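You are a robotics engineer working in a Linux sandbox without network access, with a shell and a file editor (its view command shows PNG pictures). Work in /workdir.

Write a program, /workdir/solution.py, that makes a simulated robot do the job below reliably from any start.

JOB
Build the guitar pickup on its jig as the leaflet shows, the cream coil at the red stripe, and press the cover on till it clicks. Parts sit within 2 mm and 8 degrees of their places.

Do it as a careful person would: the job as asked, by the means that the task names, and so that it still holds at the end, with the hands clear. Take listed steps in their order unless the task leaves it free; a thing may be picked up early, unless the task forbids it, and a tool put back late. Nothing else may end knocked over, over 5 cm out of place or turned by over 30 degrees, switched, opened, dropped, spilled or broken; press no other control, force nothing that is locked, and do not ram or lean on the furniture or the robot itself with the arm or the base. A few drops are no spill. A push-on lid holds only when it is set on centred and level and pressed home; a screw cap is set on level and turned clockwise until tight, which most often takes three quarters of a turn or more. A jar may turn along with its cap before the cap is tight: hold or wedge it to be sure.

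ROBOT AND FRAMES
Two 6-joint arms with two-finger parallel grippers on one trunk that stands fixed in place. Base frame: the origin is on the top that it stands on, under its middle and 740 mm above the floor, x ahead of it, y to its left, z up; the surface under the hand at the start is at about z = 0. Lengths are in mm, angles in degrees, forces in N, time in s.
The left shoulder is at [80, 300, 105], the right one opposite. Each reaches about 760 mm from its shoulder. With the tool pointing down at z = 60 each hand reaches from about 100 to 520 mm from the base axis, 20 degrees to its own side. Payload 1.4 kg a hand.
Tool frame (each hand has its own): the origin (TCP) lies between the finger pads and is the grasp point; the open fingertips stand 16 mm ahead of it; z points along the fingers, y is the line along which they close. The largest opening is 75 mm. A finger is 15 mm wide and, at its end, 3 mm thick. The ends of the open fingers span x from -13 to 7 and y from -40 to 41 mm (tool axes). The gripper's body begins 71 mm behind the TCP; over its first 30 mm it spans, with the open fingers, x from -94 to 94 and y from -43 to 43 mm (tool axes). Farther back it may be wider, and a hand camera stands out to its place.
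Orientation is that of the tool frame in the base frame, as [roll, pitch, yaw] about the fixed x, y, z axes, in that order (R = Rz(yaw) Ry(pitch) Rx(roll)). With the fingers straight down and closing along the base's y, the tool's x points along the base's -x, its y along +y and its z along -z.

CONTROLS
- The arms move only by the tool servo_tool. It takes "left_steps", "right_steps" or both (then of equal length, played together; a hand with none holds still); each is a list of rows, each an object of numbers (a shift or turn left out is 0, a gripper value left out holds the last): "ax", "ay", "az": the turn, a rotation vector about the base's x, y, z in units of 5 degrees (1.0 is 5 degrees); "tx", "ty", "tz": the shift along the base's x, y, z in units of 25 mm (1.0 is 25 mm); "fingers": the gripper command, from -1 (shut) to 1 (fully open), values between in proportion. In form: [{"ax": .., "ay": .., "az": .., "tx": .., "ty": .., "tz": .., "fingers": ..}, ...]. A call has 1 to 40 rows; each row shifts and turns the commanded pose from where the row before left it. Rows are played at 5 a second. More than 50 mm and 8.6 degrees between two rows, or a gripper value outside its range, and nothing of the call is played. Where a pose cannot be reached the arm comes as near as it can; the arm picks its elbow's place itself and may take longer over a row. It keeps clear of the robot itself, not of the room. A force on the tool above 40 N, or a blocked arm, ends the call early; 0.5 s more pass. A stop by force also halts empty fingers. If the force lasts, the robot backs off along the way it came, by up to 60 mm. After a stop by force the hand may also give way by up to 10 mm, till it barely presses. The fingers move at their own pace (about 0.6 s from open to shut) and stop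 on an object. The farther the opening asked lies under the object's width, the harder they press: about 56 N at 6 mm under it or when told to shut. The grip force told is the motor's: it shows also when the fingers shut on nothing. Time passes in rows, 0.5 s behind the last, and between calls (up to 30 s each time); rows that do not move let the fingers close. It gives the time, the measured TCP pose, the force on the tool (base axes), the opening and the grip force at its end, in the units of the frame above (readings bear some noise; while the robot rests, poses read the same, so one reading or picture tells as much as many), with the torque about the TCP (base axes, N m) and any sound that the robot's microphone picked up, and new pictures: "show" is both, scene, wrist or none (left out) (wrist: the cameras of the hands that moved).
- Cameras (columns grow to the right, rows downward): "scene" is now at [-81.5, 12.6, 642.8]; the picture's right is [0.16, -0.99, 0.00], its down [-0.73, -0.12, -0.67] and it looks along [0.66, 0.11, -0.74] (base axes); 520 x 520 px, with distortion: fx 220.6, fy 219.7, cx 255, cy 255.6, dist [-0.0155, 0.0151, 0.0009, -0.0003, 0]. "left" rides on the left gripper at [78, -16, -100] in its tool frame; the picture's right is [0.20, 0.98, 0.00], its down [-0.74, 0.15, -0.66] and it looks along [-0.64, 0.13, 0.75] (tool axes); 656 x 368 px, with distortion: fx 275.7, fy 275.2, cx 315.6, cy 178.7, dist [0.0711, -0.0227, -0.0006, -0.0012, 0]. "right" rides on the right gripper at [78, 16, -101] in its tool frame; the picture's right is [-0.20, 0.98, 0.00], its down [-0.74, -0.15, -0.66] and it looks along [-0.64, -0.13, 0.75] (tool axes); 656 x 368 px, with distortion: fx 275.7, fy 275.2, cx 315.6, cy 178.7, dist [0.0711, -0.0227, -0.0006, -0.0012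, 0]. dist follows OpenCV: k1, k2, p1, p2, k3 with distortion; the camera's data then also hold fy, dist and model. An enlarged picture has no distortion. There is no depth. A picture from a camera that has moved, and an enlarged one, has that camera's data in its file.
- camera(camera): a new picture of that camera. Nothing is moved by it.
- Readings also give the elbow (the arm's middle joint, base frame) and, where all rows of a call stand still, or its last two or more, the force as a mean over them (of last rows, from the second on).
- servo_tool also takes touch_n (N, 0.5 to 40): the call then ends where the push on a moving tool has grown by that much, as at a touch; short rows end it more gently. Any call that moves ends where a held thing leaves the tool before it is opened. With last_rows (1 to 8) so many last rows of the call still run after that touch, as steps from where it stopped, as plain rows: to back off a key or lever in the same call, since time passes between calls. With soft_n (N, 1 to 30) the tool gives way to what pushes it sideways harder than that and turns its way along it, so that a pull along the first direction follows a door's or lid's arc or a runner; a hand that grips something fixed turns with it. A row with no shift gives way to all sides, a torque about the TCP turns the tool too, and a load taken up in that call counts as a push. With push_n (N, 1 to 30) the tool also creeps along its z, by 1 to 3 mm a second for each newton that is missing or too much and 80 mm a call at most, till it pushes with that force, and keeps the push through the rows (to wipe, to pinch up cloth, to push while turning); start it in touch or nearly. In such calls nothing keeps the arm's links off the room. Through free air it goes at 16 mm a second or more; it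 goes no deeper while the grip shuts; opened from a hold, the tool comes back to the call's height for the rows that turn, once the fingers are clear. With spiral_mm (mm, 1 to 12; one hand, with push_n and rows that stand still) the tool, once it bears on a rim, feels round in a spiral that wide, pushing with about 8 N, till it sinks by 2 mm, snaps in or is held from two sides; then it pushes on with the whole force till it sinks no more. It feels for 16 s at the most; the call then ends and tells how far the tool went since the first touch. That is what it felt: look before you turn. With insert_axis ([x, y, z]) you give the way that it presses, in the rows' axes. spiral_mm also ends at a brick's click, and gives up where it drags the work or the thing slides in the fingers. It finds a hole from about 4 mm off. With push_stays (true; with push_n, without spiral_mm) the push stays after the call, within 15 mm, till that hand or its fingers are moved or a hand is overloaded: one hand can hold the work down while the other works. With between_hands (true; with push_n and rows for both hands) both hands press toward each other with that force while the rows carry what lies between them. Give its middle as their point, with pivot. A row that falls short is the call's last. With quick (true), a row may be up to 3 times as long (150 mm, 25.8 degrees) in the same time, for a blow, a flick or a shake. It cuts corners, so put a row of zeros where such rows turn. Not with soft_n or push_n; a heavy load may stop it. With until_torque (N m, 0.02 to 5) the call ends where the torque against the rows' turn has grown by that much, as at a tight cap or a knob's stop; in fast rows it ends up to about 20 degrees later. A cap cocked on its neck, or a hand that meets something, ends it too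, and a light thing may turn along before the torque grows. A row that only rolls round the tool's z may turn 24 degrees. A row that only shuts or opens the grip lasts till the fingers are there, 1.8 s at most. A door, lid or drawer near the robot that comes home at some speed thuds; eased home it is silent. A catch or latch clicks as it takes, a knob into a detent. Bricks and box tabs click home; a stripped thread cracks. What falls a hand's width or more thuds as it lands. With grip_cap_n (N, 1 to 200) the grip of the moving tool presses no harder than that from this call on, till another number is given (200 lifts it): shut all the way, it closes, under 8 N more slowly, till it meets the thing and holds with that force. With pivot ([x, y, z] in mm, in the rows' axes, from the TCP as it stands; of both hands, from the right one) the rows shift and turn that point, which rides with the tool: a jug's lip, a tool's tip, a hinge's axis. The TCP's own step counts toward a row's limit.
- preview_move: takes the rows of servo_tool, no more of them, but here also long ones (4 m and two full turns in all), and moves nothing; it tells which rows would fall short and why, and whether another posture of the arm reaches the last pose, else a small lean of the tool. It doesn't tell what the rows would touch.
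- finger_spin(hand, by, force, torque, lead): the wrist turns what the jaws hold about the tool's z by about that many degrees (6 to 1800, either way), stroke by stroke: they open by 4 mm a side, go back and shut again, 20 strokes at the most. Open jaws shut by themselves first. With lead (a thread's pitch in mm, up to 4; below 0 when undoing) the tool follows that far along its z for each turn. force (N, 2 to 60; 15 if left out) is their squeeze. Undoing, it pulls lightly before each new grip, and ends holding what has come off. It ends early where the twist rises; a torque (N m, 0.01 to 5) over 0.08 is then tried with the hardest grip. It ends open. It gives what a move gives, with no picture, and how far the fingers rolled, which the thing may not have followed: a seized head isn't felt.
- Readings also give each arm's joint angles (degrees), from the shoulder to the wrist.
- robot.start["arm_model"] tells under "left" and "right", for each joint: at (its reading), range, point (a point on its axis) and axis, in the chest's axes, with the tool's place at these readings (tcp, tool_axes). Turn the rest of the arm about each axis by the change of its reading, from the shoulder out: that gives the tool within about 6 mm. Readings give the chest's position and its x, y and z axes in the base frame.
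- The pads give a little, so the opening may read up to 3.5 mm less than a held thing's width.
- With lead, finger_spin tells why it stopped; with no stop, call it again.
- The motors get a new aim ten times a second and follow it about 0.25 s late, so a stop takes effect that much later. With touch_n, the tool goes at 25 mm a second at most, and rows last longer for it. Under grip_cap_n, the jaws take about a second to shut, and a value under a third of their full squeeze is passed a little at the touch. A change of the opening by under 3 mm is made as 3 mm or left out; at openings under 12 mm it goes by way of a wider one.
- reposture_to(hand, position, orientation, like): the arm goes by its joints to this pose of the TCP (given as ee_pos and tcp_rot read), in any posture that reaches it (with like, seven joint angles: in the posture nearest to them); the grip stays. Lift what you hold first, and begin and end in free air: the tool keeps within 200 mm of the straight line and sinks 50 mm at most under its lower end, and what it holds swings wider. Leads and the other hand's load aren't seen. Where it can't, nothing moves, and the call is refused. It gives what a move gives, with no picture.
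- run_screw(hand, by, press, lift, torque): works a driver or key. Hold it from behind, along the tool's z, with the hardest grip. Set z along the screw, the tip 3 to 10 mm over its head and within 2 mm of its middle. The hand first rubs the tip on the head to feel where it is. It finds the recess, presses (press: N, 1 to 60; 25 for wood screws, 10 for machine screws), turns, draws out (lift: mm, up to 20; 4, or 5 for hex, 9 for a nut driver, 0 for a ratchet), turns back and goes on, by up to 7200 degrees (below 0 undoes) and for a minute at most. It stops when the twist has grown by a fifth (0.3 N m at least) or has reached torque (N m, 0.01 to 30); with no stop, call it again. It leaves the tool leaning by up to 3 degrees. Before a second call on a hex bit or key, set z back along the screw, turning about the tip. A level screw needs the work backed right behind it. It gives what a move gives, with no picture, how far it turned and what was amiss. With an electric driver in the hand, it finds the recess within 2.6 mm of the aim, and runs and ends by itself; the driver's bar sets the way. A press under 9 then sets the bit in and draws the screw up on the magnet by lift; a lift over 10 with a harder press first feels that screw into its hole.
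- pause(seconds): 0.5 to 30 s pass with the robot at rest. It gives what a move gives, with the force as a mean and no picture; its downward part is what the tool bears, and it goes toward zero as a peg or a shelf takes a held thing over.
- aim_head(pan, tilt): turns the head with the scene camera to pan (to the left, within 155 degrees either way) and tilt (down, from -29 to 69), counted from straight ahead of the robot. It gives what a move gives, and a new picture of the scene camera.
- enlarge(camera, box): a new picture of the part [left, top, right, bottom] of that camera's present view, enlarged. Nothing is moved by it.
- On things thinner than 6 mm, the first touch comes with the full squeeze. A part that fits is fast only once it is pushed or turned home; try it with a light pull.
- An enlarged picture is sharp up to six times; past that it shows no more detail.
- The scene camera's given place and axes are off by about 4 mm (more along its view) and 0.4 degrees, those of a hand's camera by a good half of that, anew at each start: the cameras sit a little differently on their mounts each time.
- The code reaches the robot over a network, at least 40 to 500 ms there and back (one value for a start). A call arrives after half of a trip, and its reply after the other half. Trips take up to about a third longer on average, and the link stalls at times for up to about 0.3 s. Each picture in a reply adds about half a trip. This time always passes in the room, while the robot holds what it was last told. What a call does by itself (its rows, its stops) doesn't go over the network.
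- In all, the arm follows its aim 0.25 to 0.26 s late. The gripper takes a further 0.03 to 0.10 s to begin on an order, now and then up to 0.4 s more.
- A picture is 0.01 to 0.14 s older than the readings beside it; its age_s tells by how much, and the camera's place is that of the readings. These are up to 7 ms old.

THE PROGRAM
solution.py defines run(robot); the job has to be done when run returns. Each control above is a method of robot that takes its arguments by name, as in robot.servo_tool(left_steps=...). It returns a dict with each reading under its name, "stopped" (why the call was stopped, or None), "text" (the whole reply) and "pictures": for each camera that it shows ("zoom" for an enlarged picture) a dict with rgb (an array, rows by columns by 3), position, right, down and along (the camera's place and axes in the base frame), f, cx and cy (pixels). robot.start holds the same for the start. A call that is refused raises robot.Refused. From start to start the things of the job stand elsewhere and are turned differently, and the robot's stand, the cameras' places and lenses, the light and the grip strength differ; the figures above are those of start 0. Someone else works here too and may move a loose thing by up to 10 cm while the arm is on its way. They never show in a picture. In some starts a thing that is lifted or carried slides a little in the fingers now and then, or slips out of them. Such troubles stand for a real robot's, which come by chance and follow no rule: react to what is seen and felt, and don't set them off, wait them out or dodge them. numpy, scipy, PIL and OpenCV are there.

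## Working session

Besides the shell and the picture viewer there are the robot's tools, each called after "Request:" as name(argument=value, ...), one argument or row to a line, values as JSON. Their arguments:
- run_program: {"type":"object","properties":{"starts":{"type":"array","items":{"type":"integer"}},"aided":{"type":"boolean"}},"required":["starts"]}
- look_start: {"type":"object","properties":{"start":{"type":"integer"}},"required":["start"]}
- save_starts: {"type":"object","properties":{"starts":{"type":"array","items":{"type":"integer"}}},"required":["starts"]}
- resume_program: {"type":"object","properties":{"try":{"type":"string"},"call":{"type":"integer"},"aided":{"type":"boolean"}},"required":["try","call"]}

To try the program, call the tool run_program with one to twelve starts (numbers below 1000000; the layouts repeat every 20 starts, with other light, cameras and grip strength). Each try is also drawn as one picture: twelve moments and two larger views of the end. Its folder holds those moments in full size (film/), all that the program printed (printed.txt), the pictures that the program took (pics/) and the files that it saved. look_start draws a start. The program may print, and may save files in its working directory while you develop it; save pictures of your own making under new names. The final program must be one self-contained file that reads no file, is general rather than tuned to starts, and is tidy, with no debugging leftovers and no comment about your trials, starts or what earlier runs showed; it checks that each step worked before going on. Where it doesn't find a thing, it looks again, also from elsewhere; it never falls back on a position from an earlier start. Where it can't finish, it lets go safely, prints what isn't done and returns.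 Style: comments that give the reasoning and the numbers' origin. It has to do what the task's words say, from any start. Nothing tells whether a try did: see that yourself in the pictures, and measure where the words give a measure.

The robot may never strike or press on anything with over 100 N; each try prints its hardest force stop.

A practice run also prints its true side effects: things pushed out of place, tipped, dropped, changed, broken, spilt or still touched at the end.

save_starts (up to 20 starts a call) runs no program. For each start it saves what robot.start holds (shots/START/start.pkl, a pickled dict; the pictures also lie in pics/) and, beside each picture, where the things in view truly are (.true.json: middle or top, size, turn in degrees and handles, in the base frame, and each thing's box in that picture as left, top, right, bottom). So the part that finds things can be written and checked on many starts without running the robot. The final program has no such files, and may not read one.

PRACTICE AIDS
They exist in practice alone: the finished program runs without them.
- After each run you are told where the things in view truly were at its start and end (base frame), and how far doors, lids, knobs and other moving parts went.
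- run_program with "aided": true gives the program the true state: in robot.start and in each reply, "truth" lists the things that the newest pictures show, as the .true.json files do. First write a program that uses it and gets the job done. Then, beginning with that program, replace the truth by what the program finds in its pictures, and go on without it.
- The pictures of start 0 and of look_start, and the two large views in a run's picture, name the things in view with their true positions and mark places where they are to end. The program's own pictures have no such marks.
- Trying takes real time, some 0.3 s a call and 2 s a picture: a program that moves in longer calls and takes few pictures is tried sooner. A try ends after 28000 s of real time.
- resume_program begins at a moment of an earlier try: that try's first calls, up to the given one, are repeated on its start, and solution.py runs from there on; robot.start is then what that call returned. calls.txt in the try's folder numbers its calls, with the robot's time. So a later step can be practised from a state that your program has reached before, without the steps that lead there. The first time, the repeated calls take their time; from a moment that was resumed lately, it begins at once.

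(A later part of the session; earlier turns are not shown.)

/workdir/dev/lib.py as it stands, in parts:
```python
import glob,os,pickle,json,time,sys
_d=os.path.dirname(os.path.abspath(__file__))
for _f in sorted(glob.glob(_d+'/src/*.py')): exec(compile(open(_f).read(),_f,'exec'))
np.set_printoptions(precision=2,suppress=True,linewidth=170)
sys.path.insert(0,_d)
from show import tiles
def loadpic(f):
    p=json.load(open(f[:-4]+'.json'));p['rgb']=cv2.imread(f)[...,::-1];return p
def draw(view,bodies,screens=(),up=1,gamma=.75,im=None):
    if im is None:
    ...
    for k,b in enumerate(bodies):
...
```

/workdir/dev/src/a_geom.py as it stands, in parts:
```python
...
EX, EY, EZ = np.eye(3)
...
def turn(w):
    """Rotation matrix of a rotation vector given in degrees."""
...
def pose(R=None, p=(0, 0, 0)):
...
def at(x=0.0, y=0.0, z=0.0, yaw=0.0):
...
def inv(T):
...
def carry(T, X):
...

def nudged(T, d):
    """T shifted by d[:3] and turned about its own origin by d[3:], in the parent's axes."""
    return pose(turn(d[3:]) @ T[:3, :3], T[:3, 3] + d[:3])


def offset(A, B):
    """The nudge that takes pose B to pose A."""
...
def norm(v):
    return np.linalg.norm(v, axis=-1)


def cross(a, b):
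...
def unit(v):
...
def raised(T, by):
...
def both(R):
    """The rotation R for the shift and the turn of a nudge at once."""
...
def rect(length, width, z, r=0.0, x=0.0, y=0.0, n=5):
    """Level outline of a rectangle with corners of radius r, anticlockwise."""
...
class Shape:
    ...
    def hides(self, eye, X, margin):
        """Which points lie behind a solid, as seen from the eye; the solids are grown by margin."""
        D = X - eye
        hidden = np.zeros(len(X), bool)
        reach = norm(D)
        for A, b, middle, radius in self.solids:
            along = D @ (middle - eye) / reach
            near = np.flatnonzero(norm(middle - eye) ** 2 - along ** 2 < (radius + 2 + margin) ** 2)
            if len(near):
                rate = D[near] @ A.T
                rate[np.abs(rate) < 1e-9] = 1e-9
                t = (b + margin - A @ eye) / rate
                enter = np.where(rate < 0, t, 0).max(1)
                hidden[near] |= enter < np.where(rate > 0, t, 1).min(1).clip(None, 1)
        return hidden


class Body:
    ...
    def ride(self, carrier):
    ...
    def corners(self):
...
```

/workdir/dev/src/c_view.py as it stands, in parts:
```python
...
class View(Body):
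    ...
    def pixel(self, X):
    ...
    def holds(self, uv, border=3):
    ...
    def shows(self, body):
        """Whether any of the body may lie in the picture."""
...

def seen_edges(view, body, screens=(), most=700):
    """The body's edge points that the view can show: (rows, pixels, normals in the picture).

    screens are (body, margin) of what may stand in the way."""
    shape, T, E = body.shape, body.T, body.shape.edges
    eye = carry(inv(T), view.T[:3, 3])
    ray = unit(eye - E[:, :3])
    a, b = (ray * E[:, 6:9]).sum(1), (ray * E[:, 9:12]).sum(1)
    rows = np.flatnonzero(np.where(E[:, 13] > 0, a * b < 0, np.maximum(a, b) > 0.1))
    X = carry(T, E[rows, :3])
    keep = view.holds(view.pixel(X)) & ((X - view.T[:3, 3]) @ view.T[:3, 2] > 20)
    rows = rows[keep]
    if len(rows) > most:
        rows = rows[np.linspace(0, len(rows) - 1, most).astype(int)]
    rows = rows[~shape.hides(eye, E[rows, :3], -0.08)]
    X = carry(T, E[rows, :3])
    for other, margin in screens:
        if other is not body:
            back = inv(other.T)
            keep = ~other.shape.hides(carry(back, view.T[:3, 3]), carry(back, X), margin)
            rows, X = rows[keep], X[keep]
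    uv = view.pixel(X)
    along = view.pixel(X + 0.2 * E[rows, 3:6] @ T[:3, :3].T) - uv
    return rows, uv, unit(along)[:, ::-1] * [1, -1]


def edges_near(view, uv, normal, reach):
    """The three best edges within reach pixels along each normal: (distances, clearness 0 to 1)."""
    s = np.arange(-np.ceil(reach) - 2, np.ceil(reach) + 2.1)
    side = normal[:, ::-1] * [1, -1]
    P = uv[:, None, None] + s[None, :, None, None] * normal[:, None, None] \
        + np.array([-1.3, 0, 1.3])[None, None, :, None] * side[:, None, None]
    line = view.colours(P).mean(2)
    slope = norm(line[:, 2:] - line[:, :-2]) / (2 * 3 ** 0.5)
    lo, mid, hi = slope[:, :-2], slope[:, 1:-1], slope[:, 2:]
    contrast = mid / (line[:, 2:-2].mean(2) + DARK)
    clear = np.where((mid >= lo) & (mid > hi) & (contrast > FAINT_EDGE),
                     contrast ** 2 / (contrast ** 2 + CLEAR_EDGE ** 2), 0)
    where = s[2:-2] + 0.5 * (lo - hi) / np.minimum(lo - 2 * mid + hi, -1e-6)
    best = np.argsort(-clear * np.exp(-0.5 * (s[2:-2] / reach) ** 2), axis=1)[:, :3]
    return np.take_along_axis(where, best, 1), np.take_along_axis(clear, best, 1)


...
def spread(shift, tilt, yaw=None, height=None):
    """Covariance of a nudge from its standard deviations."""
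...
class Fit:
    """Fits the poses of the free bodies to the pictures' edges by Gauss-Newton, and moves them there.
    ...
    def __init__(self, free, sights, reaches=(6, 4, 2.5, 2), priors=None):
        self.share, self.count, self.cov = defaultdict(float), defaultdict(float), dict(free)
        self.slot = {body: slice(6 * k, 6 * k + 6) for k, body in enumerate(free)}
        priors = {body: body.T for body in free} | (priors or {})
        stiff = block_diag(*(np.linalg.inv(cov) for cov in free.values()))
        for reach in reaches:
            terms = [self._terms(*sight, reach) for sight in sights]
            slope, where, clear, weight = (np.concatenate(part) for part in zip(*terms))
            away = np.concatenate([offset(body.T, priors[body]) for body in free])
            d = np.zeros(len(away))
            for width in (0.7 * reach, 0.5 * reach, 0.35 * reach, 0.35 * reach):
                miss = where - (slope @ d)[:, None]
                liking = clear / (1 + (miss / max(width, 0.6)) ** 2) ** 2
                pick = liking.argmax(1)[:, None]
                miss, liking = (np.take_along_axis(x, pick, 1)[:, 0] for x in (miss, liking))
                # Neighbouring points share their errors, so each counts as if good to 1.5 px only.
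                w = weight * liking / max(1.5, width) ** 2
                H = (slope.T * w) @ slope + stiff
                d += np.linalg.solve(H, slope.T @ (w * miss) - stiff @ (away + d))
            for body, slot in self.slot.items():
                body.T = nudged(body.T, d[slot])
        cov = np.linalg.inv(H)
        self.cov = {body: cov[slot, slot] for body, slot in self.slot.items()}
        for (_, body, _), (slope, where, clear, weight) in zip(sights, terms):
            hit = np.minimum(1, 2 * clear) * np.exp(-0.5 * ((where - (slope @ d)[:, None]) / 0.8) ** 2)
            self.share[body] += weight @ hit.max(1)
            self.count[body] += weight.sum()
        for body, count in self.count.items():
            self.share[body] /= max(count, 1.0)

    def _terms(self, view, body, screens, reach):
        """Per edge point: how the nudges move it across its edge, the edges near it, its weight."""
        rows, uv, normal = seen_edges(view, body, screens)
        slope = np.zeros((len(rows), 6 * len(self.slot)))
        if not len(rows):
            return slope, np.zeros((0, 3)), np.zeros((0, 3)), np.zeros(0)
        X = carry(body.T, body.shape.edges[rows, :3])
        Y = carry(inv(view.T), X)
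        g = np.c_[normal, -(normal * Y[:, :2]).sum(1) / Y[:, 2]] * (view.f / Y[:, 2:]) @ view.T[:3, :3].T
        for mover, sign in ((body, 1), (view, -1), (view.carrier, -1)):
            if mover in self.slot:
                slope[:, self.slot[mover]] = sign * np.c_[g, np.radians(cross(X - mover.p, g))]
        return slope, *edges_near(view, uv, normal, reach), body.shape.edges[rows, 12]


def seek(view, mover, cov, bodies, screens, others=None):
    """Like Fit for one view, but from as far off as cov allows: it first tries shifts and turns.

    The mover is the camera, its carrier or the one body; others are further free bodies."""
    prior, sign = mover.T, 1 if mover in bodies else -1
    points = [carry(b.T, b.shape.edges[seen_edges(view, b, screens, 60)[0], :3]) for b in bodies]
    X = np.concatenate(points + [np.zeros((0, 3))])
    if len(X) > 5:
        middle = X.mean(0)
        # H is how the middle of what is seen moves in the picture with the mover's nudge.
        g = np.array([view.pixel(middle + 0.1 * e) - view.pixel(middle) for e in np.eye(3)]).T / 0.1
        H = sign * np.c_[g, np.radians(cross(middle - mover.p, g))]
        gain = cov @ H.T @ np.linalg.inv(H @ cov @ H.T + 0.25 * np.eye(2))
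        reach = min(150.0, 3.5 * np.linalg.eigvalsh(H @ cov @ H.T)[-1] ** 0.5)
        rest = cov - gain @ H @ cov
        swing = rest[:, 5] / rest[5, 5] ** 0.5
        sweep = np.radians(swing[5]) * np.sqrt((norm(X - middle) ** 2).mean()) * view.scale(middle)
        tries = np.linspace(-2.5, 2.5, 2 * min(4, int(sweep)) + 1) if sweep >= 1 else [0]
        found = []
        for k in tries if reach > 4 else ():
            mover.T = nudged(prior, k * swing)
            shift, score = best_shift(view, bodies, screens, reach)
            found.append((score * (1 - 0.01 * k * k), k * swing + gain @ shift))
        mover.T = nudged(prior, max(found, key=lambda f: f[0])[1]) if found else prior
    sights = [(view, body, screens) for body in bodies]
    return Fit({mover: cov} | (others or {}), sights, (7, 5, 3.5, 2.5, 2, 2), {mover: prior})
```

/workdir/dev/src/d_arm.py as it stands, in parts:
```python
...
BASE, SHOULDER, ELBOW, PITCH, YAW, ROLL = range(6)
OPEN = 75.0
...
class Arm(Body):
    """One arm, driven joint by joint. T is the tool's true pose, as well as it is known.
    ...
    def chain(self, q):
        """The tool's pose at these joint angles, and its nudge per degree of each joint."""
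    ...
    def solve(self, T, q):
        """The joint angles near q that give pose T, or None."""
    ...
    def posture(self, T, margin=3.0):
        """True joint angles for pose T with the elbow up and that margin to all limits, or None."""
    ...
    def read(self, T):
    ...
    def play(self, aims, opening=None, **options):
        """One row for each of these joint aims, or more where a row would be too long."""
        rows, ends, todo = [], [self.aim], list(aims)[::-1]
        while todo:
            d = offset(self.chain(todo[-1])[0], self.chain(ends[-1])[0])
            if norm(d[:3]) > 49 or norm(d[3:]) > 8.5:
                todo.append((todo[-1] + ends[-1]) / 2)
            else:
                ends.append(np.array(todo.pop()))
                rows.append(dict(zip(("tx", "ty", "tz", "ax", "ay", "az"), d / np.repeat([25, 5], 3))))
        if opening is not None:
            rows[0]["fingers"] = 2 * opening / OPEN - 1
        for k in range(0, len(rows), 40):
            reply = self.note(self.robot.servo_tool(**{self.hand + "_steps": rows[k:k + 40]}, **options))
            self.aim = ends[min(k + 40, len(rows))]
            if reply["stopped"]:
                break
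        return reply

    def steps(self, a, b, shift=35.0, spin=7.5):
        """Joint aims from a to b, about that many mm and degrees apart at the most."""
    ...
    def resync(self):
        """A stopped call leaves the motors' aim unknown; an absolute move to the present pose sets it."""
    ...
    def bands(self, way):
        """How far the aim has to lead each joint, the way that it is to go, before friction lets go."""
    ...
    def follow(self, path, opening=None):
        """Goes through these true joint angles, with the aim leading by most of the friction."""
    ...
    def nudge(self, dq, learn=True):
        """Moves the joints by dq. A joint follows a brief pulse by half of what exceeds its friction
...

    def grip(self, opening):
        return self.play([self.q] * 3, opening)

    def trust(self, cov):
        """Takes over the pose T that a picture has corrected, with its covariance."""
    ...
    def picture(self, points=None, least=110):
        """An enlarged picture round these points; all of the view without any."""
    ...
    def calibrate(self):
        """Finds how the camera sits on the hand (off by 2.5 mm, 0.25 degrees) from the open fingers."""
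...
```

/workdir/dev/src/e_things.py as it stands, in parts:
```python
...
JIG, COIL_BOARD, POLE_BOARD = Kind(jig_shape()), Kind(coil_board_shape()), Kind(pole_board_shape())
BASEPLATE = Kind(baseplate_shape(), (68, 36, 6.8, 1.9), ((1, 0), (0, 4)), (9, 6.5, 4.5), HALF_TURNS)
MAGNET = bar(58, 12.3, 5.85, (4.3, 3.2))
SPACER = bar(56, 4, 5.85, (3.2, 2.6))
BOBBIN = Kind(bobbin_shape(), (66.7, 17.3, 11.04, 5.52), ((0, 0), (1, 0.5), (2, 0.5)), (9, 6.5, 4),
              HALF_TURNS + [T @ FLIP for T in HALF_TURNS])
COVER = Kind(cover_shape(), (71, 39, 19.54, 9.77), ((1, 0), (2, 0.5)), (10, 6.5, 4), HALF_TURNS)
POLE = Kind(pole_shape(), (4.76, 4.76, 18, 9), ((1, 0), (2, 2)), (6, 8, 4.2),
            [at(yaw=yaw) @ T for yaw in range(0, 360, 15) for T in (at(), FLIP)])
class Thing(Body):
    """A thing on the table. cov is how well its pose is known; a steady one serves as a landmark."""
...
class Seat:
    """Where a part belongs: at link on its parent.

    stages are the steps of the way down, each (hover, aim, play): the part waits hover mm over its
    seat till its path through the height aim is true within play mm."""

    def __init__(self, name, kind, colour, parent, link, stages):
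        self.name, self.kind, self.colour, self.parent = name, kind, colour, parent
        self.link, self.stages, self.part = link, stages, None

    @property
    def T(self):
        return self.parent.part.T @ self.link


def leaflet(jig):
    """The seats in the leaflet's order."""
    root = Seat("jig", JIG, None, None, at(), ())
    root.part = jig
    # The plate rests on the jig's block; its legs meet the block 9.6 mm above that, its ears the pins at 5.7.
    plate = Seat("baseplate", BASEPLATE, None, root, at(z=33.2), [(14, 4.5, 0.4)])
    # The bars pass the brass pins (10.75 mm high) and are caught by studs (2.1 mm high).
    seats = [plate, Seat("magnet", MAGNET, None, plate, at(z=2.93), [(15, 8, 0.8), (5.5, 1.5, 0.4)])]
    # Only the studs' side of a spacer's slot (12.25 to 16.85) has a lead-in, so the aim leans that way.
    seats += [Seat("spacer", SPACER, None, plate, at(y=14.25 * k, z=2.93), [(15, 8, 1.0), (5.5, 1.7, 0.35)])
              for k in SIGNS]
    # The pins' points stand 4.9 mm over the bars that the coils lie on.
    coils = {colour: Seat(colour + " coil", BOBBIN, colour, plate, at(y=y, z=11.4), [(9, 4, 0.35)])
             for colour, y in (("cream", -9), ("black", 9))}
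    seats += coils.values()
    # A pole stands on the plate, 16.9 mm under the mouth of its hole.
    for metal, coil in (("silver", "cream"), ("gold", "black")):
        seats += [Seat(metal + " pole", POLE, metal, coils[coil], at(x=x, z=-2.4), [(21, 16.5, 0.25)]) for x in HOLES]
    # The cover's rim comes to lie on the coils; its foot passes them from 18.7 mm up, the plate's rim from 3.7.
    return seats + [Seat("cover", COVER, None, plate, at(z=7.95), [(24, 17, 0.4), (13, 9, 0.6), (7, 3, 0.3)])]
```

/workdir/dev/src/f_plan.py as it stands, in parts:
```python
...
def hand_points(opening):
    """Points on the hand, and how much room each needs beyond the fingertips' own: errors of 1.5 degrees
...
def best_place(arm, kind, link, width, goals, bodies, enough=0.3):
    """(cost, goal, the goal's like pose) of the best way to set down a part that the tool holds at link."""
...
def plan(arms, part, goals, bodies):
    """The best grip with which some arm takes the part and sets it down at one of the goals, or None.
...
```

View /tmp/a.png

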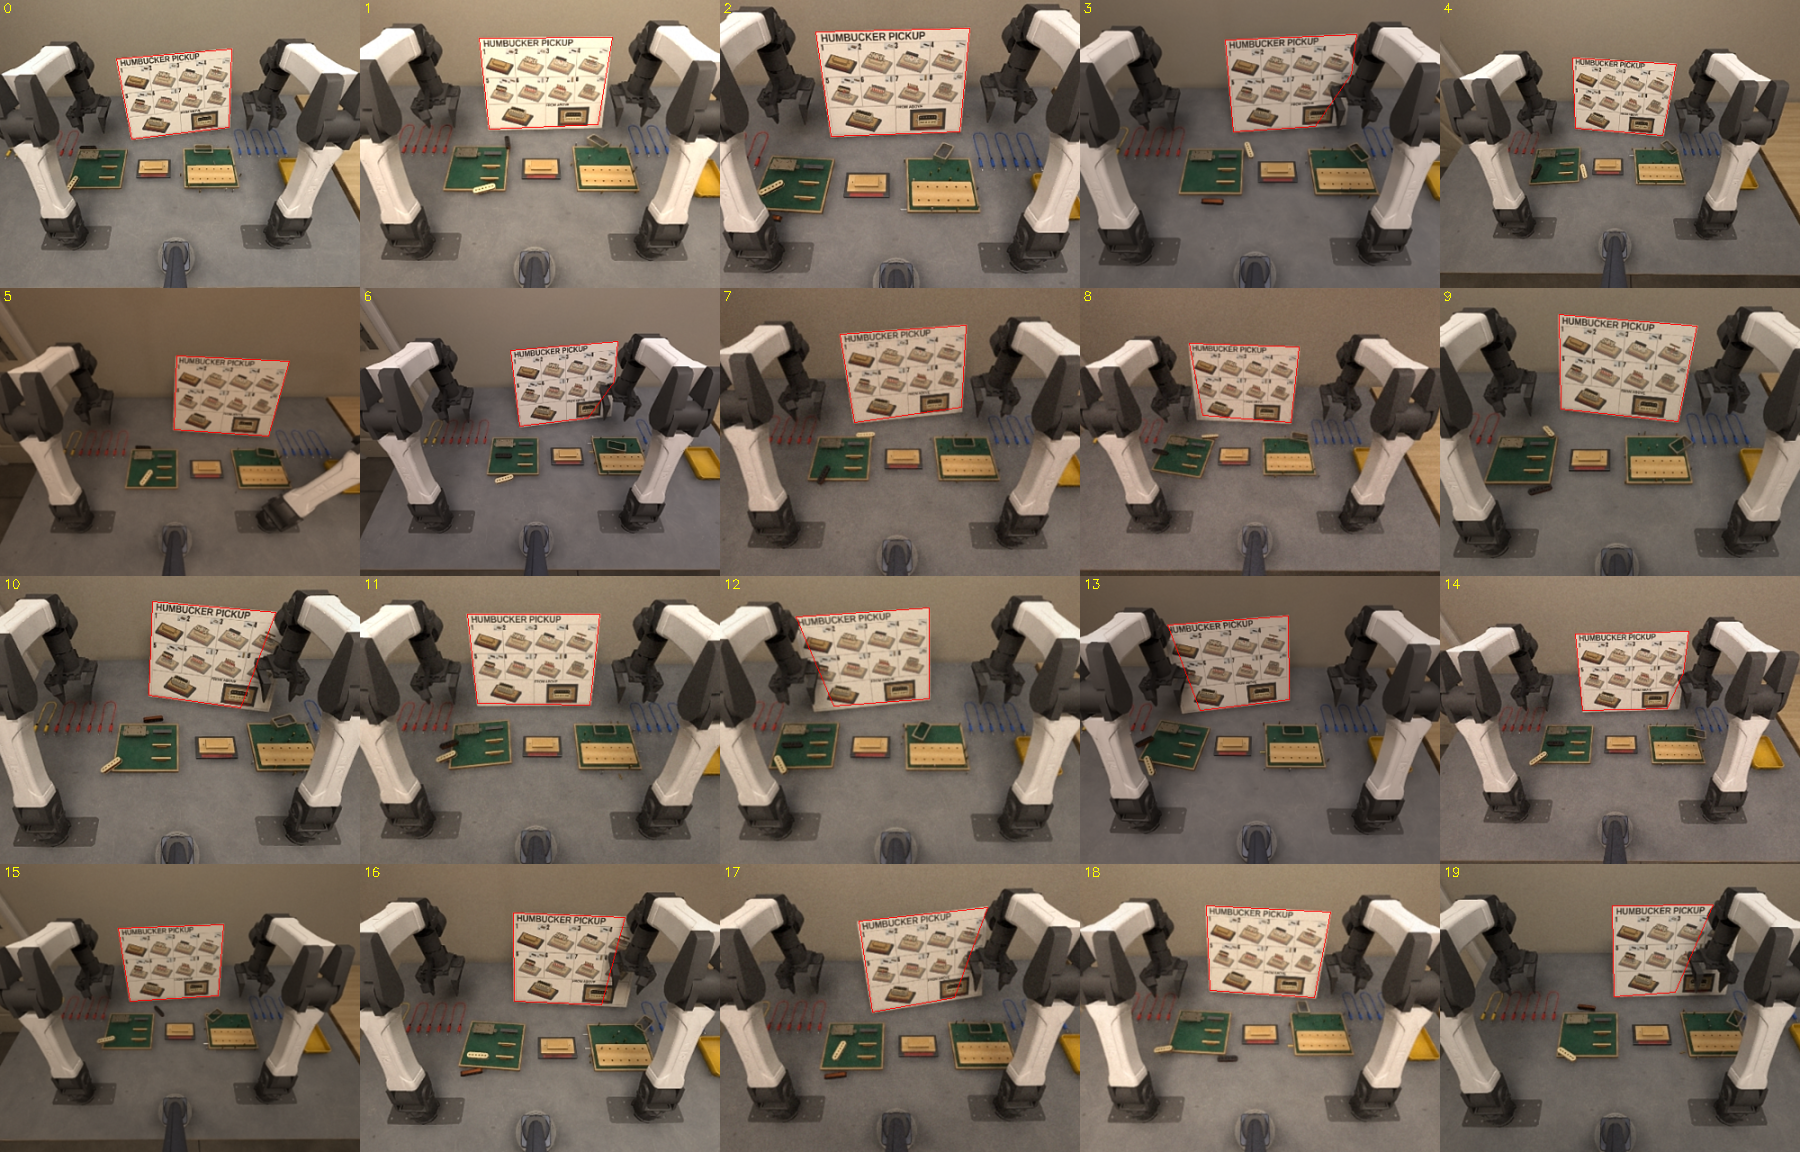

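```bash
cd /workdir
python3 - <<'E'
import re
p='dev/src/c_view.py';s=open(p).read()
old=s[s.index('def seen_edges'):s.index('def edges_near')]
new='''def seen_rows(view, body, screens=(), most=500):
    """The rows of the body's edge points that the view can show; screens are (body, margin) of what
    may stand in the way."""
    shape, T, E = body.shape, body.T, body.shape.edges
    eye = carry(inv(T), view.p)
    ray = unit(eye - E[:, :3])
    a, b = (ray * E[:, 6:9]).sum(1), (ray * E[:, 9:12]).sum(1)
    rows = np.flatnonzero(np.where(E[:, 13] > 0, a * b < 0, np.maximum(a, b) > 0.1))
    X = carry(T, E[rows, :3])
    rows = rows[view.holds(view.pixel(X)) & ((X - view.p) @ view.T[:3, 2] > 20)]
    if len(rows) > most:
        rows = rows[np.linspace(0, len(rows) - 1, most).astype(int)]
    rows = rows[~shape.hides(eye, E[rows, :3], -0.08)]
    X = carry(T, E[rows, :3])
    keep = ~hidden(view, X, [screen for screen in screens if screen[0] is not body])
    return rows[keep]


def hidden(view, X, screens):
    out = np.zeros(len(X), bool)
    for body, margin in screens if len(X) else ():
        back = inv(body.T)
        out |= body.shape.hides(carry(back, view.p), carry(back, X), margin)
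    return out


def projected(view, body, rows):
    """Pixels of these edge points, and their edges' normals in the picture."""
    T, E = body.T, body.shape.edges[rows]
    X = carry(T, E[:, :3])
    uv = view.pixel(X)
    return uv, unit(view.pixel(X + 0.2 * E[:, 3:6] @ T[:3, :3].T) - uv)[:, ::-1] * [1, -1]


def seen_edges(view, body, screens=(), most=500):
    rows = seen_rows(view, body, screens, most)
    return rows, *projected(view, body, rows)


'''
s=s.replace(old,new)
s=s.replace('''        for reach in reaches:
            terms = [self._terms(*sight, reach) for sight in sights]
''','''        for k, reach in enumerate(reaches):
            if k % 3 == 0:
                seen = [seen_rows(*sight) for sight in sights]
            terms = [self._terms(view, body, rows, reach) for (view, body, _), rows in zip(sights, seen)]
''')
s=s.replace('''    def _terms(self, view, body, screens, reach):''','''    def _terms(self, view, body, rows, reach):''')
s=s.replace('''        rows, uv, normal = seen_edges(view, body, screens)
        slope = np.zeros((len(rows)''','''        uv, normal = projected(view, body, rows)
        slope = np.zeros((len(rows)''')
s=s.replace("b.shape.edges[seen_edges(view, b, screens, 60)[0], :3]","b.shape.edges[seen_rows(view, b, screens, 60), :3]")
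open(p,'w').write(s)
p='dev/src/a_geom.py';s=open(p).read()
s=s.replace('''        reach = norm(D)
        for A, b, middle, radius in self.solids:
            along = D @ (middle - eye) / reach
            near = np.flatnonzero(norm(middle - eye) ** 2 - along ** 2 < (radius + 2 + margin) ** 2)
            if len(near):
                rate = D[near] @ A.T
                rate[np.abs(rate) < 1e-9] = 1e-9
                t = (b + margin - A @ eye) / rate
                enter = np.where(rate < 0, t, 0).max(1)
                hidden[near] |= enter < np.where(rate > 0, t, 1).min(1).clip(None, 1)
        return hidden
''','''        balls = np.array([np.r_[middle - eye, radius] for _, _, middle, radius in self.solids])
        grazed = norm(balls[:, :3]) ** 2 - (unit(D) @ balls[:, :3].T) ** 2 < (balls[:, 3] + 2 + margin) ** 2
        for k in np.flatnonzero(grazed.any(0)):
            A, b, near = *self.solids[k][:2], grazed[:, k] & ~hidden
            rate = D[near] @ A.T
            rate[np.abs(rate) < 1e-9] = 1e-9
            t = (b + margin - A @ eye) / rate
            hidden[near] = np.where(rate < 0, t, 0).max(1) < np.where(rate > 0, t, 1).min(1).clip(None, 1)
        return hidden
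''')
s=s.replace('''    return np.linalg.norm(v, axis=-1)''','''    return np.sqrt(np.square(v).sum(-1))''')
open(p,'w').write(s)

p='dev/src/e_things.py';s=open(p).read()
s=s.replace('''    seat till its path through the height aim is true within play mm."""

    def __init__(self, name, kind, colour, parent, link, stages):
        self.name, self.kind, self.colour, self.parent = name, kind, colour, parent
        self.link, self.stages, self.part = link, stages, None
''','''    seat till its path through the height aim is true within play mm. drops are the heights over the
    seat at which it may be let go, each with a cost."""

    def __init__(self, name, kind, colour, parent, link, stages, drops=((0, 0),)):
        self.name, self.kind, self.colour, self.parent = name, kind, colour, parent
        self.link, self.stages, self.drops, self.part = link, stages, drops, None
''')
s=s.replace('''        return self.parent.part.T @ self.link
''','''        return self.parent.part.T @ self.link

    def goals(self):
        return [(raised(self.T, drop), cost) for drop, cost in self.drops]
''')
s=s.replace('''[(21, 16.5, 0.25)]) for x in HOLES]''','''[(21, 16.0, 0.25)],
                       ((12, 0), (13.7, 1.5))) for x in HOLES]''')
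open(p,'w').write(s)

p='dev/src/d_arm.py';s=open(p).read()
old=s[s.index('    def nudge'):s.index('    def grip')]
new='''    def nudge(self, dq, pace=0.8, learn=True):
        """Moves the joints by dq, pace degrees a row. A joint follows a brief pulse by half of what exceeds
        its friction band and a longer push by all of it; the bands are learned from what nudges achieve."""
        q, brief = self.q, np.abs(dq) < 0.6
        brief[SHOULDER] = False
        lead = self.bands(dq)
        n = 0 if not dq[~brief].any() else int(np.ceil(np.abs(dq).max() / pace))
        aims = [q + ~brief * (lead + dq * min(1, k / n)) for k in range(1, n + 2) if n]
        if dq[brief].any():
            aims.append(q + np.where(brief, lead + 2 * dq, dq))
        reply = self.play(aims + [q + dq])
        short = (dq - (self.q - q)) * np.sign(dq) * np.where(brief, 2, 1)
        for j in np.flatnonzero(dq) if learn else ():
            band = self.band[int(np.sign(dq[j]))]
            band[j] = np.clip(band[j] + np.clip(0.5 * short[j], -0.25, 0.25), 0.3, 3.0 if j == SHOULDER else 2.0)
        log('   nudge', dq, 'got', self.q - q, reply['stopped'] or '')  #D
        return reply

'''
s=s.replace(old,new)
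s=s.replace('''            if reply["stopped"]:
                break
''','''            if reply["stopped"]:
                log('STOPPED', reply['text'])  #D
                self.resync()
                break
''')
s=s.replace('''    def grip(self, opening):
        return self.play([self.q] * 3, opening)
''','''    def grip(self, opening, **options):
        return self.play([self.q] * 3, opening, **options)
''')
open(p,'w').write(s)
E
cat > dev/src/h_job.py <<'E'
# ---------------------------------------------------------------- the work

SAFE = 68.0     # travelling height of the hand's lowest point: the finished pickup stands 51 mm high
# The joints that may take up an error, the finest first: the wrist's have short levers and little play.
TEAMS = ([YAW], [PITCH], [PITCH, YAW], [PITCH, YAW, ROLL], [ELBOW, PITCH, YAW, ROLL], [BASE, PITCH, YAW, ROLL],
         [BASE, ELBOW, PITCH, YAW, ROLL])


class Trouble(Exception):
    """A step did not work; the table has to be looked over before the next try."""


class Course:
    """A frame that rides on the tool and the frame in the room that it is to meet, both from poses().

    span is the lever with which an error in yaw counts, 0 for a round thing."""

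    def __init__(self, arm, poses, span):
        self.arm, self.poses, self.span = arm, poses, span

    def height(self):
        link, goal = self.poses()
        return (self.arm.T @ link)[2, 3] - goal[2, 3]

    def rise(self):
        link, goal = self.poses()
        q = self.arm.q + self.arm.bias
        end = self.arm.solve(goal @ inv(link), q)
        return self.arm.rise(q if end is None else end, link)

    def crossing(self, height):
        """The true joint angles at which the way down passes that height over the goal."""
        link, goal = self.poses()
        q, v = self.arm.q + self.arm.bias, self.rise()
        for _ in range(3):
            q = q - v * ((self.arm.chain(q)[0] @ link)[2, 3] - goal[2, 3] - height)
        return q

    def go(self, height, **how):
        return self.arm.nudge(self.crossing(height) - self.arm.q - self.arm.bias, **how)

    def correction(self, aim, play, slant):
        """(miss, joint steps that mend it). The miss is 1 at play mm aside or slant degrees of tilt."""
        link, goal = self.poses()
        T, J = self.arm.chain(self.crossing(aim))
        J = np.r_[J[:3] + np.radians(cross(J[3:].T, T[:3, :3] @ link[:3, 3])).T, J[3:]]
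        along = J @ self.rise()
        W = np.array([1 / play, 1 / play, 0, 1 / slant, 1 / slant, np.radians(self.span) / play])
        e = offset(goal, T @ link)
        if not self.span:
            e[3:] = np.degrees(cross((T @ link)[:3, 2], goal[:3, 2]))
        A, b = W[:, None] * (J - np.outer(along, J[2]) / along[2]), W * e
        for team in TEAMS:
            dq = np.zeros(6)
            dq[team] = np.linalg.solve(A[:, team].T @ A[:, team] + 0.01 * np.eye(len(team)), A[:, team].T @ b)
            if norm(b - A @ dq) < 0.6:
                break
        log('   error', e, 'h %.1f miss %.2f' % (self.height(), norm(b)))  #D
        return norm(b), np.where(np.abs(dq) * norm(A.T) > 0.15, dq, 0)


class Job:
    def __init__(self, robot):
        self.robot = robot
        self.arms = [Arm(robot, hand) for hand in ("left", "right")]
        self.things, self.walls = [], []

    def bodies(self):
        """All that stands in a hand's way."""
        return [thing for thing in self.things if thing.carrier is None] + self.walls

    # ------------------------------------------------------------ looking

    def look(self, arm, points, least, near=()):
        """Takes a picture round the points; corrects the held part, the arm and the near things by it."""
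        view = arm.picture(points, least)
        screens = [(finger, 0.8) for finger in arm.fingers]
        screens += [(thing, 0.2) for thing in self.things if view.shows(thing)]
        if arm.held:
            self.look_in_hand(arm, view, screens)
        marks = [thing for thing in self.things if thing.steady and view.shows(thing)]
        fit = seek(view, arm, arm.J @ arm.doubt @ arm.J.T, marks + list(near), screens,
                   {thing: thing.cov for thing in near})
        before = arm.bias  #D
        arm.trust(fit.cov[arm])
        log('   look', least, 'dbias', arm.bias - before, [(round(fit.share[b], 2), int(fit.count[b])) for b in marks + list(near)])  #D
        snap(view, marks + list(near) + ([arm.held] if arm.held else []), screens)  #D
        return view, screens, fit

    def look_in_hand(self, arm, view, screens):
        part, R = arm.held, both(arm.T[:3, :3])
        cov = R @ np.diag(np.square([0.2, 0.15, 0.25, 1.0, 2.0, 1.0])) @ R.T
        fit = Fit({part: cov}, [(view, part, screens)], priors={part: arm.T @ arm.taken})
        log('   held', offset(part.link, arm.taken), round(fit.share[part], 2), int(fit.count[part]))  #D

    # ------------------------------------------------------------ moving

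    def outline(self, arm):
        """Points on the hand and on what it holds, in tool axes."""
        X = hand_points(max(arm.opening, 0))[0]
        return np.r_[X, carry(arm.held.link, arm.held.shape.corners)] if arm.held else X

    def lifted(self, arm, q, X):
        """These joint angles, with the hand raised till its lowest point is at the travelling height."""
        for _ in range(12):
            lack = SAFE - carry(arm.chain(q)[0], X)[:, 2].min()
            if lack < 1:
                break
            q = q + min(lack, 15) * arm.rise(q)
        return q

    def travel(self, arm, goal, opening=None):
        """Goes up, over and down to these true joint angles."""
        X, start = self.outline(arm), arm.q + arm.bias
        a, b = self.lifted(arm, start, X), self.lifted(arm, goal, X)
        over = [self.lifted(arm, a + (b - a) * k / 4, X) for k in (1, 2, 3)]
        arm.follow([a, a] + over + [b, b, goal], opening)

    def park(self, arm):
        """Folds the arm and swings it outward, out of the scene camera's and the other arm's way."""
        side = 1 if arm.hand == "left" else -1
        goal = np.array([75 * side, 5, 85, 85, 90, 0])
        if np.abs(arm.q - goal).max() > 8:
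            self.travel(arm, goal)

    def steer(self, course, hover, aim, play, slant, look):
        """Brings the course's way down true, hover mm over its goal. The readings guide the joints, but
        only a picture ends it."""
        arm, blind = course.arm, 1
        for _ in range(30):
            miss, dq = course.correction(aim, play, slant)
            height = course.height()
            placed = -1.5 < height - hover < 3.5
            if blind and (miss < 1.3 and placed or blind > 3):
                look()
                blind = 0
                continue
            if miss < 1 and placed:
                return True
            blind += 1
            if miss < 1 or height < hover - 1.5:
                course.go(hover + 0.5)
                continue
            # The elbow raises or lowers the hand by 5 mm a degree; the shoulder makes up for that.
            climb = arm.J[2] @ dq
            if dq[ELBOW] and height < hover + 4:
                course.go(hover + 7)
            else:
                arm.nudge(dq - course.rise() * climb * (abs(climb) > 2))
        return False

    # ------------------------------------------------------------ taking and placing

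    def pick(self, part, goals):
        grip = plan(self.arms, part, goals, self.bodies())
        if grip is None:
            raise Trouble("no grip")
        arm = grip.arm
        log('grip', arm.hand, 'cost %.1f' % grip.cost, grip.width, grip.opening, 'tool', (part.T @ grip.link)[:3, 1:3].T.ravel())  #D
        for other in self.arms:
            if other is not arm:
                self.park(other)
        q = arm.posture(part.T @ grip.link)
        self.travel(arm, q + 30 * arm.rise(q, TIPS), grip.opening)
        view, screens, _ = self.look(arm, None, 0)

        def around():
            return np.r_[part.corners(), carry(part.T @ grip.link, [TIP * EZ])]

        view, screens, _ = self.look(arm, around(), 260)
        before = part.T  #D
        fit = seek(view, part, part.cov, [part], screens)
        log('  found', offset(part.T, before), round(fit.share[part], 2), int(fit.count[part]))  #D
        snap(view, [part], screens)  #D
        part.cov = spread(0.5, 0.5, 0.7, 0.1)
        course = Course(arm, lambda: (TIPS, part.T @ grip.link @ TIPS), 25)

        def look():
            self.look(arm, around(), 260, [part])

        depth = part.corners()[:, 2].max() - course.poses()[1][2, 3]
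        if not self.steer(course, depth + 8, 0, 0.9, 2.5, look):
            raise Trouble("the hand does not come over the part")
        for _ in range(4):
            course.go(0)
            if abs(course.height()) < 0.8:
                break
        look()
        course.correction(0, 1, 1)  #D
        reply = arm.grip(0)
        log('  closed', arm.opening, arm.squeeze, grip.width)  #D
        view, screens, fit = self.look(arm, around(), 220, [part])
        part.ride(arm)
        arm.held, arm.taken = part, part.link
        log('  link', offset(part.link, inv(grip.link)))  #D
        return grip

    def place(self, grip, seat):
        arm = grip.arm
        part = arm.held
        best = best_place(arm, part.kind, inv(part.link), grip.width, seat.goals(), self.bodies())
        if best is None:
            raise Trouble("no way to set it down")
        _, goal, alike = best
        drop = goal[2, 3] - seat.T[2, 3]
        foot = at(z=part.shape.corners[:, 2].min())
        course = Course(arm, lambda: (part.link @ inv(alike) @ foot, seat.T @ foot),
                        0 if part.kind is POLE else part.kind.half[0])
        q = arm.posture(goal @ alike @ inv(part.link))
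        first = seat.stages[0]
        self.travel(arm, q + (first[0] + 12 - drop) * arm.rise(q, course.poses()[0]))
        near = [s.part for s in (seat.parent, seat.parent.parent) if s and not s.part.steady]
        self.look(arm, None, 0, near)

        def look():
            self.look(arm, np.r_[part.corners(), carry(seat.parent.part.T, rect(84, 36, 0))], 200, near)

        self.steer(course, first[0] + 9, first[1], 1.5, 0.8, look)
        for hover, aim, play in seat.stages:
            if not self.steer(course, hover, aim, play, 1.6, look):
                raise Trouble("the part does not come over its place")
        course.go(drop - (0 if drop else 1.5), pace=0.4, learn=False)
        arm.doubt += np.eye(6) * 0.15 ** 2
        look()
        course.correction(drop, 1, 1)  #D
        arm.grip(min(OPEN, grip.width + 5))
        part.ride(None)
        arm.held = None
        part.T = seat.T @ alike
        part.cov = spread(0.4, 0.2, 0.5, 0.1)
        arm.nudge(22 * arm.rise(arm.q + arm.bias, TIPS), pace=1.2)
        self.look(arm, np.r_[part.corners(), carry(seat.parent.part.T, rect(84, 36, 0))], 200, near + [part])
        log('  placed', offset(part.T, seat.T @ alike))  #D
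        seat.part = part
E
cat >> dev/lib.py <<'E'
_log=[None,0]
def log(*a):
    if _log[0] is None: _log[0]=open('log.txt','w')
    print(*a,file=_log[0],flush=True)
def snap(view,bodies,screens):
    if not os.environ.get('NOSNAP'):
        os.makedirs('o',exist_ok=True);_log[1]+=1
        cv2.imwrite('o/%03d.jpg'%_log[1],draw(view,bodies,screens)[...,::-1],[1,92]);log('      snap',_log[1])
def from_truth(start,jig_xy):
    L=json.load(open(glob.glob(f'/workdir/runs/00[34]_start{start}/truth.json')[0]));out=[Thing(JIG,at(*jig_xy,0,-90),steady=True),Thing(POLE_BOARD,at(jig_xy[0]+5,jig_xy[1]-205,0,-90),steady=True)]
    for t in L:
        n=t['name'];c=t['centre']
        for key,kind in (('baseplate',BASEPLATE),('magnet',MAGNET),('spacer',SPACER),('bobbin',BOBBIN),('cover',COVER),('pole',POLE),('coil parts',COIL_BOARD)):
            if key in n:
                T=at(*c,t['yaw'])
                if kind is POLE and t['tilt']>80: T=T@pose(turn([0,90,0]));T[2,3]=14.4 if c[2]>8 else 2.4
                if kind is COIL_BOARD: T[2,3]=0
                if kind is BOBBIN: T[2,3]=17.5 if c[2]>12 else 5.5
                out.append(Thing(kind,T,n.split()[0] if kind in(BOBBIN,POLE) else None,kind is COIL_BOARD))
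    return out
E
cat > /tmp/t1.py <<'E'
import sys; sys.path.insert(0,'/workdir/dev')
from lib import *
class R: start=pickle.load(open('/workdir/shots/0/start.pkl','rb'))
job=Job(R);job.things=from_truth(0,(300,80));seats=leaflet(job.things[0])
for seat in seats:
    part=[t for t in job.things if t.kind is seat.kind and t.colour==seat.colour and not hasattr(t,'done')][0]
    t=time.time();g=plan(job.arms,part,seat.goals(),job.bodies())
    if g is None: print(seat.name,part.p,'NONE')
    else:
        b=best_place(g.arm,part.kind,g.link,g.width,seat.goals(),[b for b in job.bodies() if b is not part]);T=b[1]@b[2]@g.link
        print(seat.name,part.p,g.arm.hand,'%.1f %.1f'%(g.cost,b[0]),g.width,g.opening,g.arm.posture(part.T@g.link).round(),g.arm.posture(T).round(),'%.1fs'%(time.time()-t))
    part.done=1;part.T=seat.T;seat.part=part
E
python3 /tmp/t1.py
```

```text
baseplate [350. 325.  29.] left 0.0 0.2 36.0 43.0 [-13.   9. 115.  56.  90.  77.] [ 48.  21.  99.  60.  90. -42.] 0.2s
magnet [350. 240.  23.] left 0.0 0.2 12.3 19.3 [ 20.  11. 113.  56.  90. -70.] [ 48.  20.  97.  62.  90. -42.] 0.4s
spacer [300. 240.  23.] left 0.0 1.9 4.0 11.0 [ 23.   1. 123.  55.  90. -67.] [ 46.  22.  94.  63.  90. -44.] 0.3s
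spacer [255. 240.  23.] left 0.0 2.7 4.0 11.0 [ 28.  -8. 132.  56.  90. -62.] [ 49.  18. 100.  62.  90. -41.] 0.3s
cream coil [230.  359.   17.5] left 0.0 0.2 66.7 73.7 [-29. -10. 136.  54.  90.  43.] [39. 19. 98. 63. 90. 39.] 0.1s
black coil [400.  349.    5.5] left 0.0 0.1 66.7 73.7 [-7. 29. 93. 58. 90. -7.] [37. 22. 94. 64. 90. 37.] 0.1s
silver pole [309. -40.  21.] left 0.0 0.0 4.76 11.76 [ 57.  45.  62.  73.  90. -33.] [40. 17. 97. 66. 90.  2.] 1.8s
silver pole [ 208. -196.    9.] right 0.0 1.0 4.76 11.76 [ 34.  -6. 133.  53.  90.   4.] [ 54.  41.  60.  79.  90. 102.] 1.8s
silver pole [ 212. -172.    9.] right 0.5 0.3 4.76 11.76 [ 41. -10. 135.  47.  89.  -4.] [59. 45. 52. 74. 90.  0.] 2.9s
silver pole [ 319.  -144.    14.4] right 3.2 1.9 4.76 11.76 [  4.  19. 119.  51.  56.  74.] [ 64.   5. 129.  -8. 105.  11.] 4.9s
silver pole [230. -92.  21.] left 0.0 0.0 4.76 11.76 [ 70.  46.  59.  75.  90. -35.] [45. 23. 88. 68. 90.  0.] 1.9s
silver pole [ 304. -216.   21.] right 0.0 0.3 4.76 11.76 [ 18.  10. 114.  57.  90.   3.] [ 63.  36.  69.  75.  90. -82.] 2.5s
gold pole [ 397. -208.    9.] right 0.5 0.7 4.76 11.76 [15. 38. 79. 72. 90.  0.] [ 51.  42.  60.  75.  82. 106.] 5.3s
gold pole [272. -18.   9.] left 0.0 0.0 4.76 11.76 [ 58.  36.  79.  65.  90. -17.] [39. 22. 91. 68. 90.  6.] 2.2s
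gold pole [207. -83.   9.] left 0.0 0.0 4.76 11.76 [ 72.  42.  69.  69.  90. -33.] [41. 23. 89. 68. 90.  2.] 1.9s
gold pole [ 358. -204.   21.] right 0.0 0.7 4.76 11.76 [18. 21. 99. 60. 90.  3.] [ 51.  40.  63.  77.  90. 100.] 1.6s
gold pole [223. -45.  21.] left 0.0 0.0 4.76 11.76 [ 69.  34.  80.  66.  90. -36.] [44. 26. 84. 70. 90. -1.] 1.6s
gold pole [ 269. -233.    9.] right 0.0 0.4 4.76 11.76 [ 17.   3. 125.  53.  90.   2.] [ 61.  37.  67.  76.  90. -88.] 2.2s
cover [ 374. -106.   22.] right 0.5 0.4 39.0 46.0 [ 34.  25.  94.  57.  83. -55.] [ 59.  44.  57.  71.  86. -31.] 0.2s
```

```bash
cd /workdir; python3 - <<'E'
p='dev/src/h_job.py';s=open(p).read()
s=s.replace('''        side = 1 if arm.hand == "left" else -1
        goal = np.array([75 * side, 5, 85, 85, 90, 0])
''','''        goal = np.array([-75, 0, 100, 80, 90, 0])
''')
open(p,'w').write(s)
E
cat >> dev/lib.py <<'E'
class Counting:
    def __init__(s,r): s.r=r;s.n=0;s.start=r.start;s.Refused=r.Refused;s.t=0
    def __getattr__(s,k):
        def f(**a):
            s.n+=1;r=getattr(s.r,k)(**a);s.t=r.get('t',s.t);s.last=r;return r
        return f
def _named():
    d={k:v for k,v in globals().items() if isinstance(v,(Kind,))}
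    d.update({k+'.shape':v.shape for k,v in list(d.items())});d.update({'F%d'%k:f for k,f in enumerate(FINGERS)});return d
def save(obj,f,robot):
    ids={id(v):k for k,v in _named().items()};ids[id(robot)]='robot'
    P=pickle.Pickler(open(f,'wb'));P.persistent_id=lambda o:ids.get(id(o));P.dump(obj)
def load(f,robot=None):
    d=_named();d['robot']=robot
    U=pickle.Unpickler(open(f,'rb'));U.persistent_load=lambda k:d[k];return U.load()
E
cat > solution.py <<'E'
import sys; sys.path.insert(0,'/workdir/dev')
from lib import *
def run(robot):
    robot=Counting(robot)
    job=Job(robot);job.things=from_truth(0,(300,80));seats=leaflet(job.things[0])
    for a in job.arms:
        a.resync();a.calibrate()
    for k,seat in enumerate(seats[:4]):
        log('==',k,seat.name,'call',robot.n,'t',robot.t);save((job,seats),f's{k}.pkl',robot)
        part=[t for t in job.things if t.kind is seat.kind and t.colour==seat.colour and not any(s.part is t for s in seats)][0]
        try:
            grip=job.pick(part,seat.goals());job.place(grip,seat)
        except Trouble as e: log('TROUBLE',e);break
    log('== end call',robot.n,'t',robot.t);save((job,seats),f'send.pkl',robot)
E
```

```text
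(no output)
```

Request:
run_program(
  starts=[0],
  aided=true,
)

```text
start 0: the program ran to its end; ended at 71 s after 62 calls; force stops 0; side effects: hb baseplate is still touched; picture: runs/015_start0/film.png
truly, at the start (base frame, mm): pickup baseplate middle [350.0, 325.0, 29.0], turned -90.0 degrees; bar magnet middle [350.0, 240.0, 23.0], turned -90.0 degrees; maple spacer middle [300.0, 240.0, 23.0], turned -90.0 degrees; maple spacer middle [255.0, 240.0, 23.0], turned -90.0 degrees; cream coil bobbin middle [230.0, 359.0, 18.0], turned -18.0 degrees; black coil bobbin middle [400.0, 349.0, 6.0], turned -90.0 degrees; gold pole piece middle [397.0, -208.0, 9.0], turned -20.0 degrees; open pickup cover middle [374.0, -106.0, 22.0], turned -91.0 degrees; blue mini plug middle [374.0, -288.0, 5.0], turned 90.0 degrees; blue mini plug middle [374.0, -322.0, 5.0], turned 90.0 degrees; blue mini plug middle [374.0, -252.0, 5.0], turned 90.0 degrees; blue harness lead middle [449.0, -270.0, 2.0]; blue mini plug middle [374.0, -358.0, 5.0], turned 90.0 degrees; blue harness lead middle [449.0, -340.0, 2.0]; coil parts board middle [305.0, 285.0, 14.0], turned -90.0 degrees; blue mini plug middle [374.0, -392.0, 5.0], turned 90.0 degrees
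truly, at the end (base frame, mm): pickup baseplate middle [308.0, 92.0, 45.0], turned 90.0 degrees; bar magnet middle [350.0, 240.0, 23.0], turned -90.0 degrees; maple spacer middle [300.0, 240.0, 23.0], turned -90.0 degrees; maple spacer middle [255.0, 240.0, 23.0], turned -90.0 degrees; cream coil bobbin middle [230.0, 359.0, 18.0], turned -18.0 degrees; black coil bobbin middle [400.0, 349.0, 6.0], turned -90.0 degrees; open pickup cover middle [374.0, -106.0, 22.0], turned -91.0 degrees; pickup jig middle [300.0, 80.0, 16.0], turned -90.0 degrees; coil parts board middle [305.0, 285.0, 14.0], turned -90.0 degrees; pole piece board middle [305.0, -125.0, 10.0], turned -90.0 degrees; yellow scrap tray middle [265.0, -432.0, 13.0], turned -90.0 degrees; pickup leaflet middle [568.0, -11.0, 133.0], turned -81.0 degrees; blue mini plug middle [374.0, -428.0, 5.0], turned 90.0 degrees; blue mini plug middle [374.0, -392.0, 5.0], turned 90.0 degrees; red mini plug middle [374.0, 412.0, 5.0], turned 90.0 degrees; blue mini plug middle [374.0, -358.0, 5.0], turned 90.0 degrees
```

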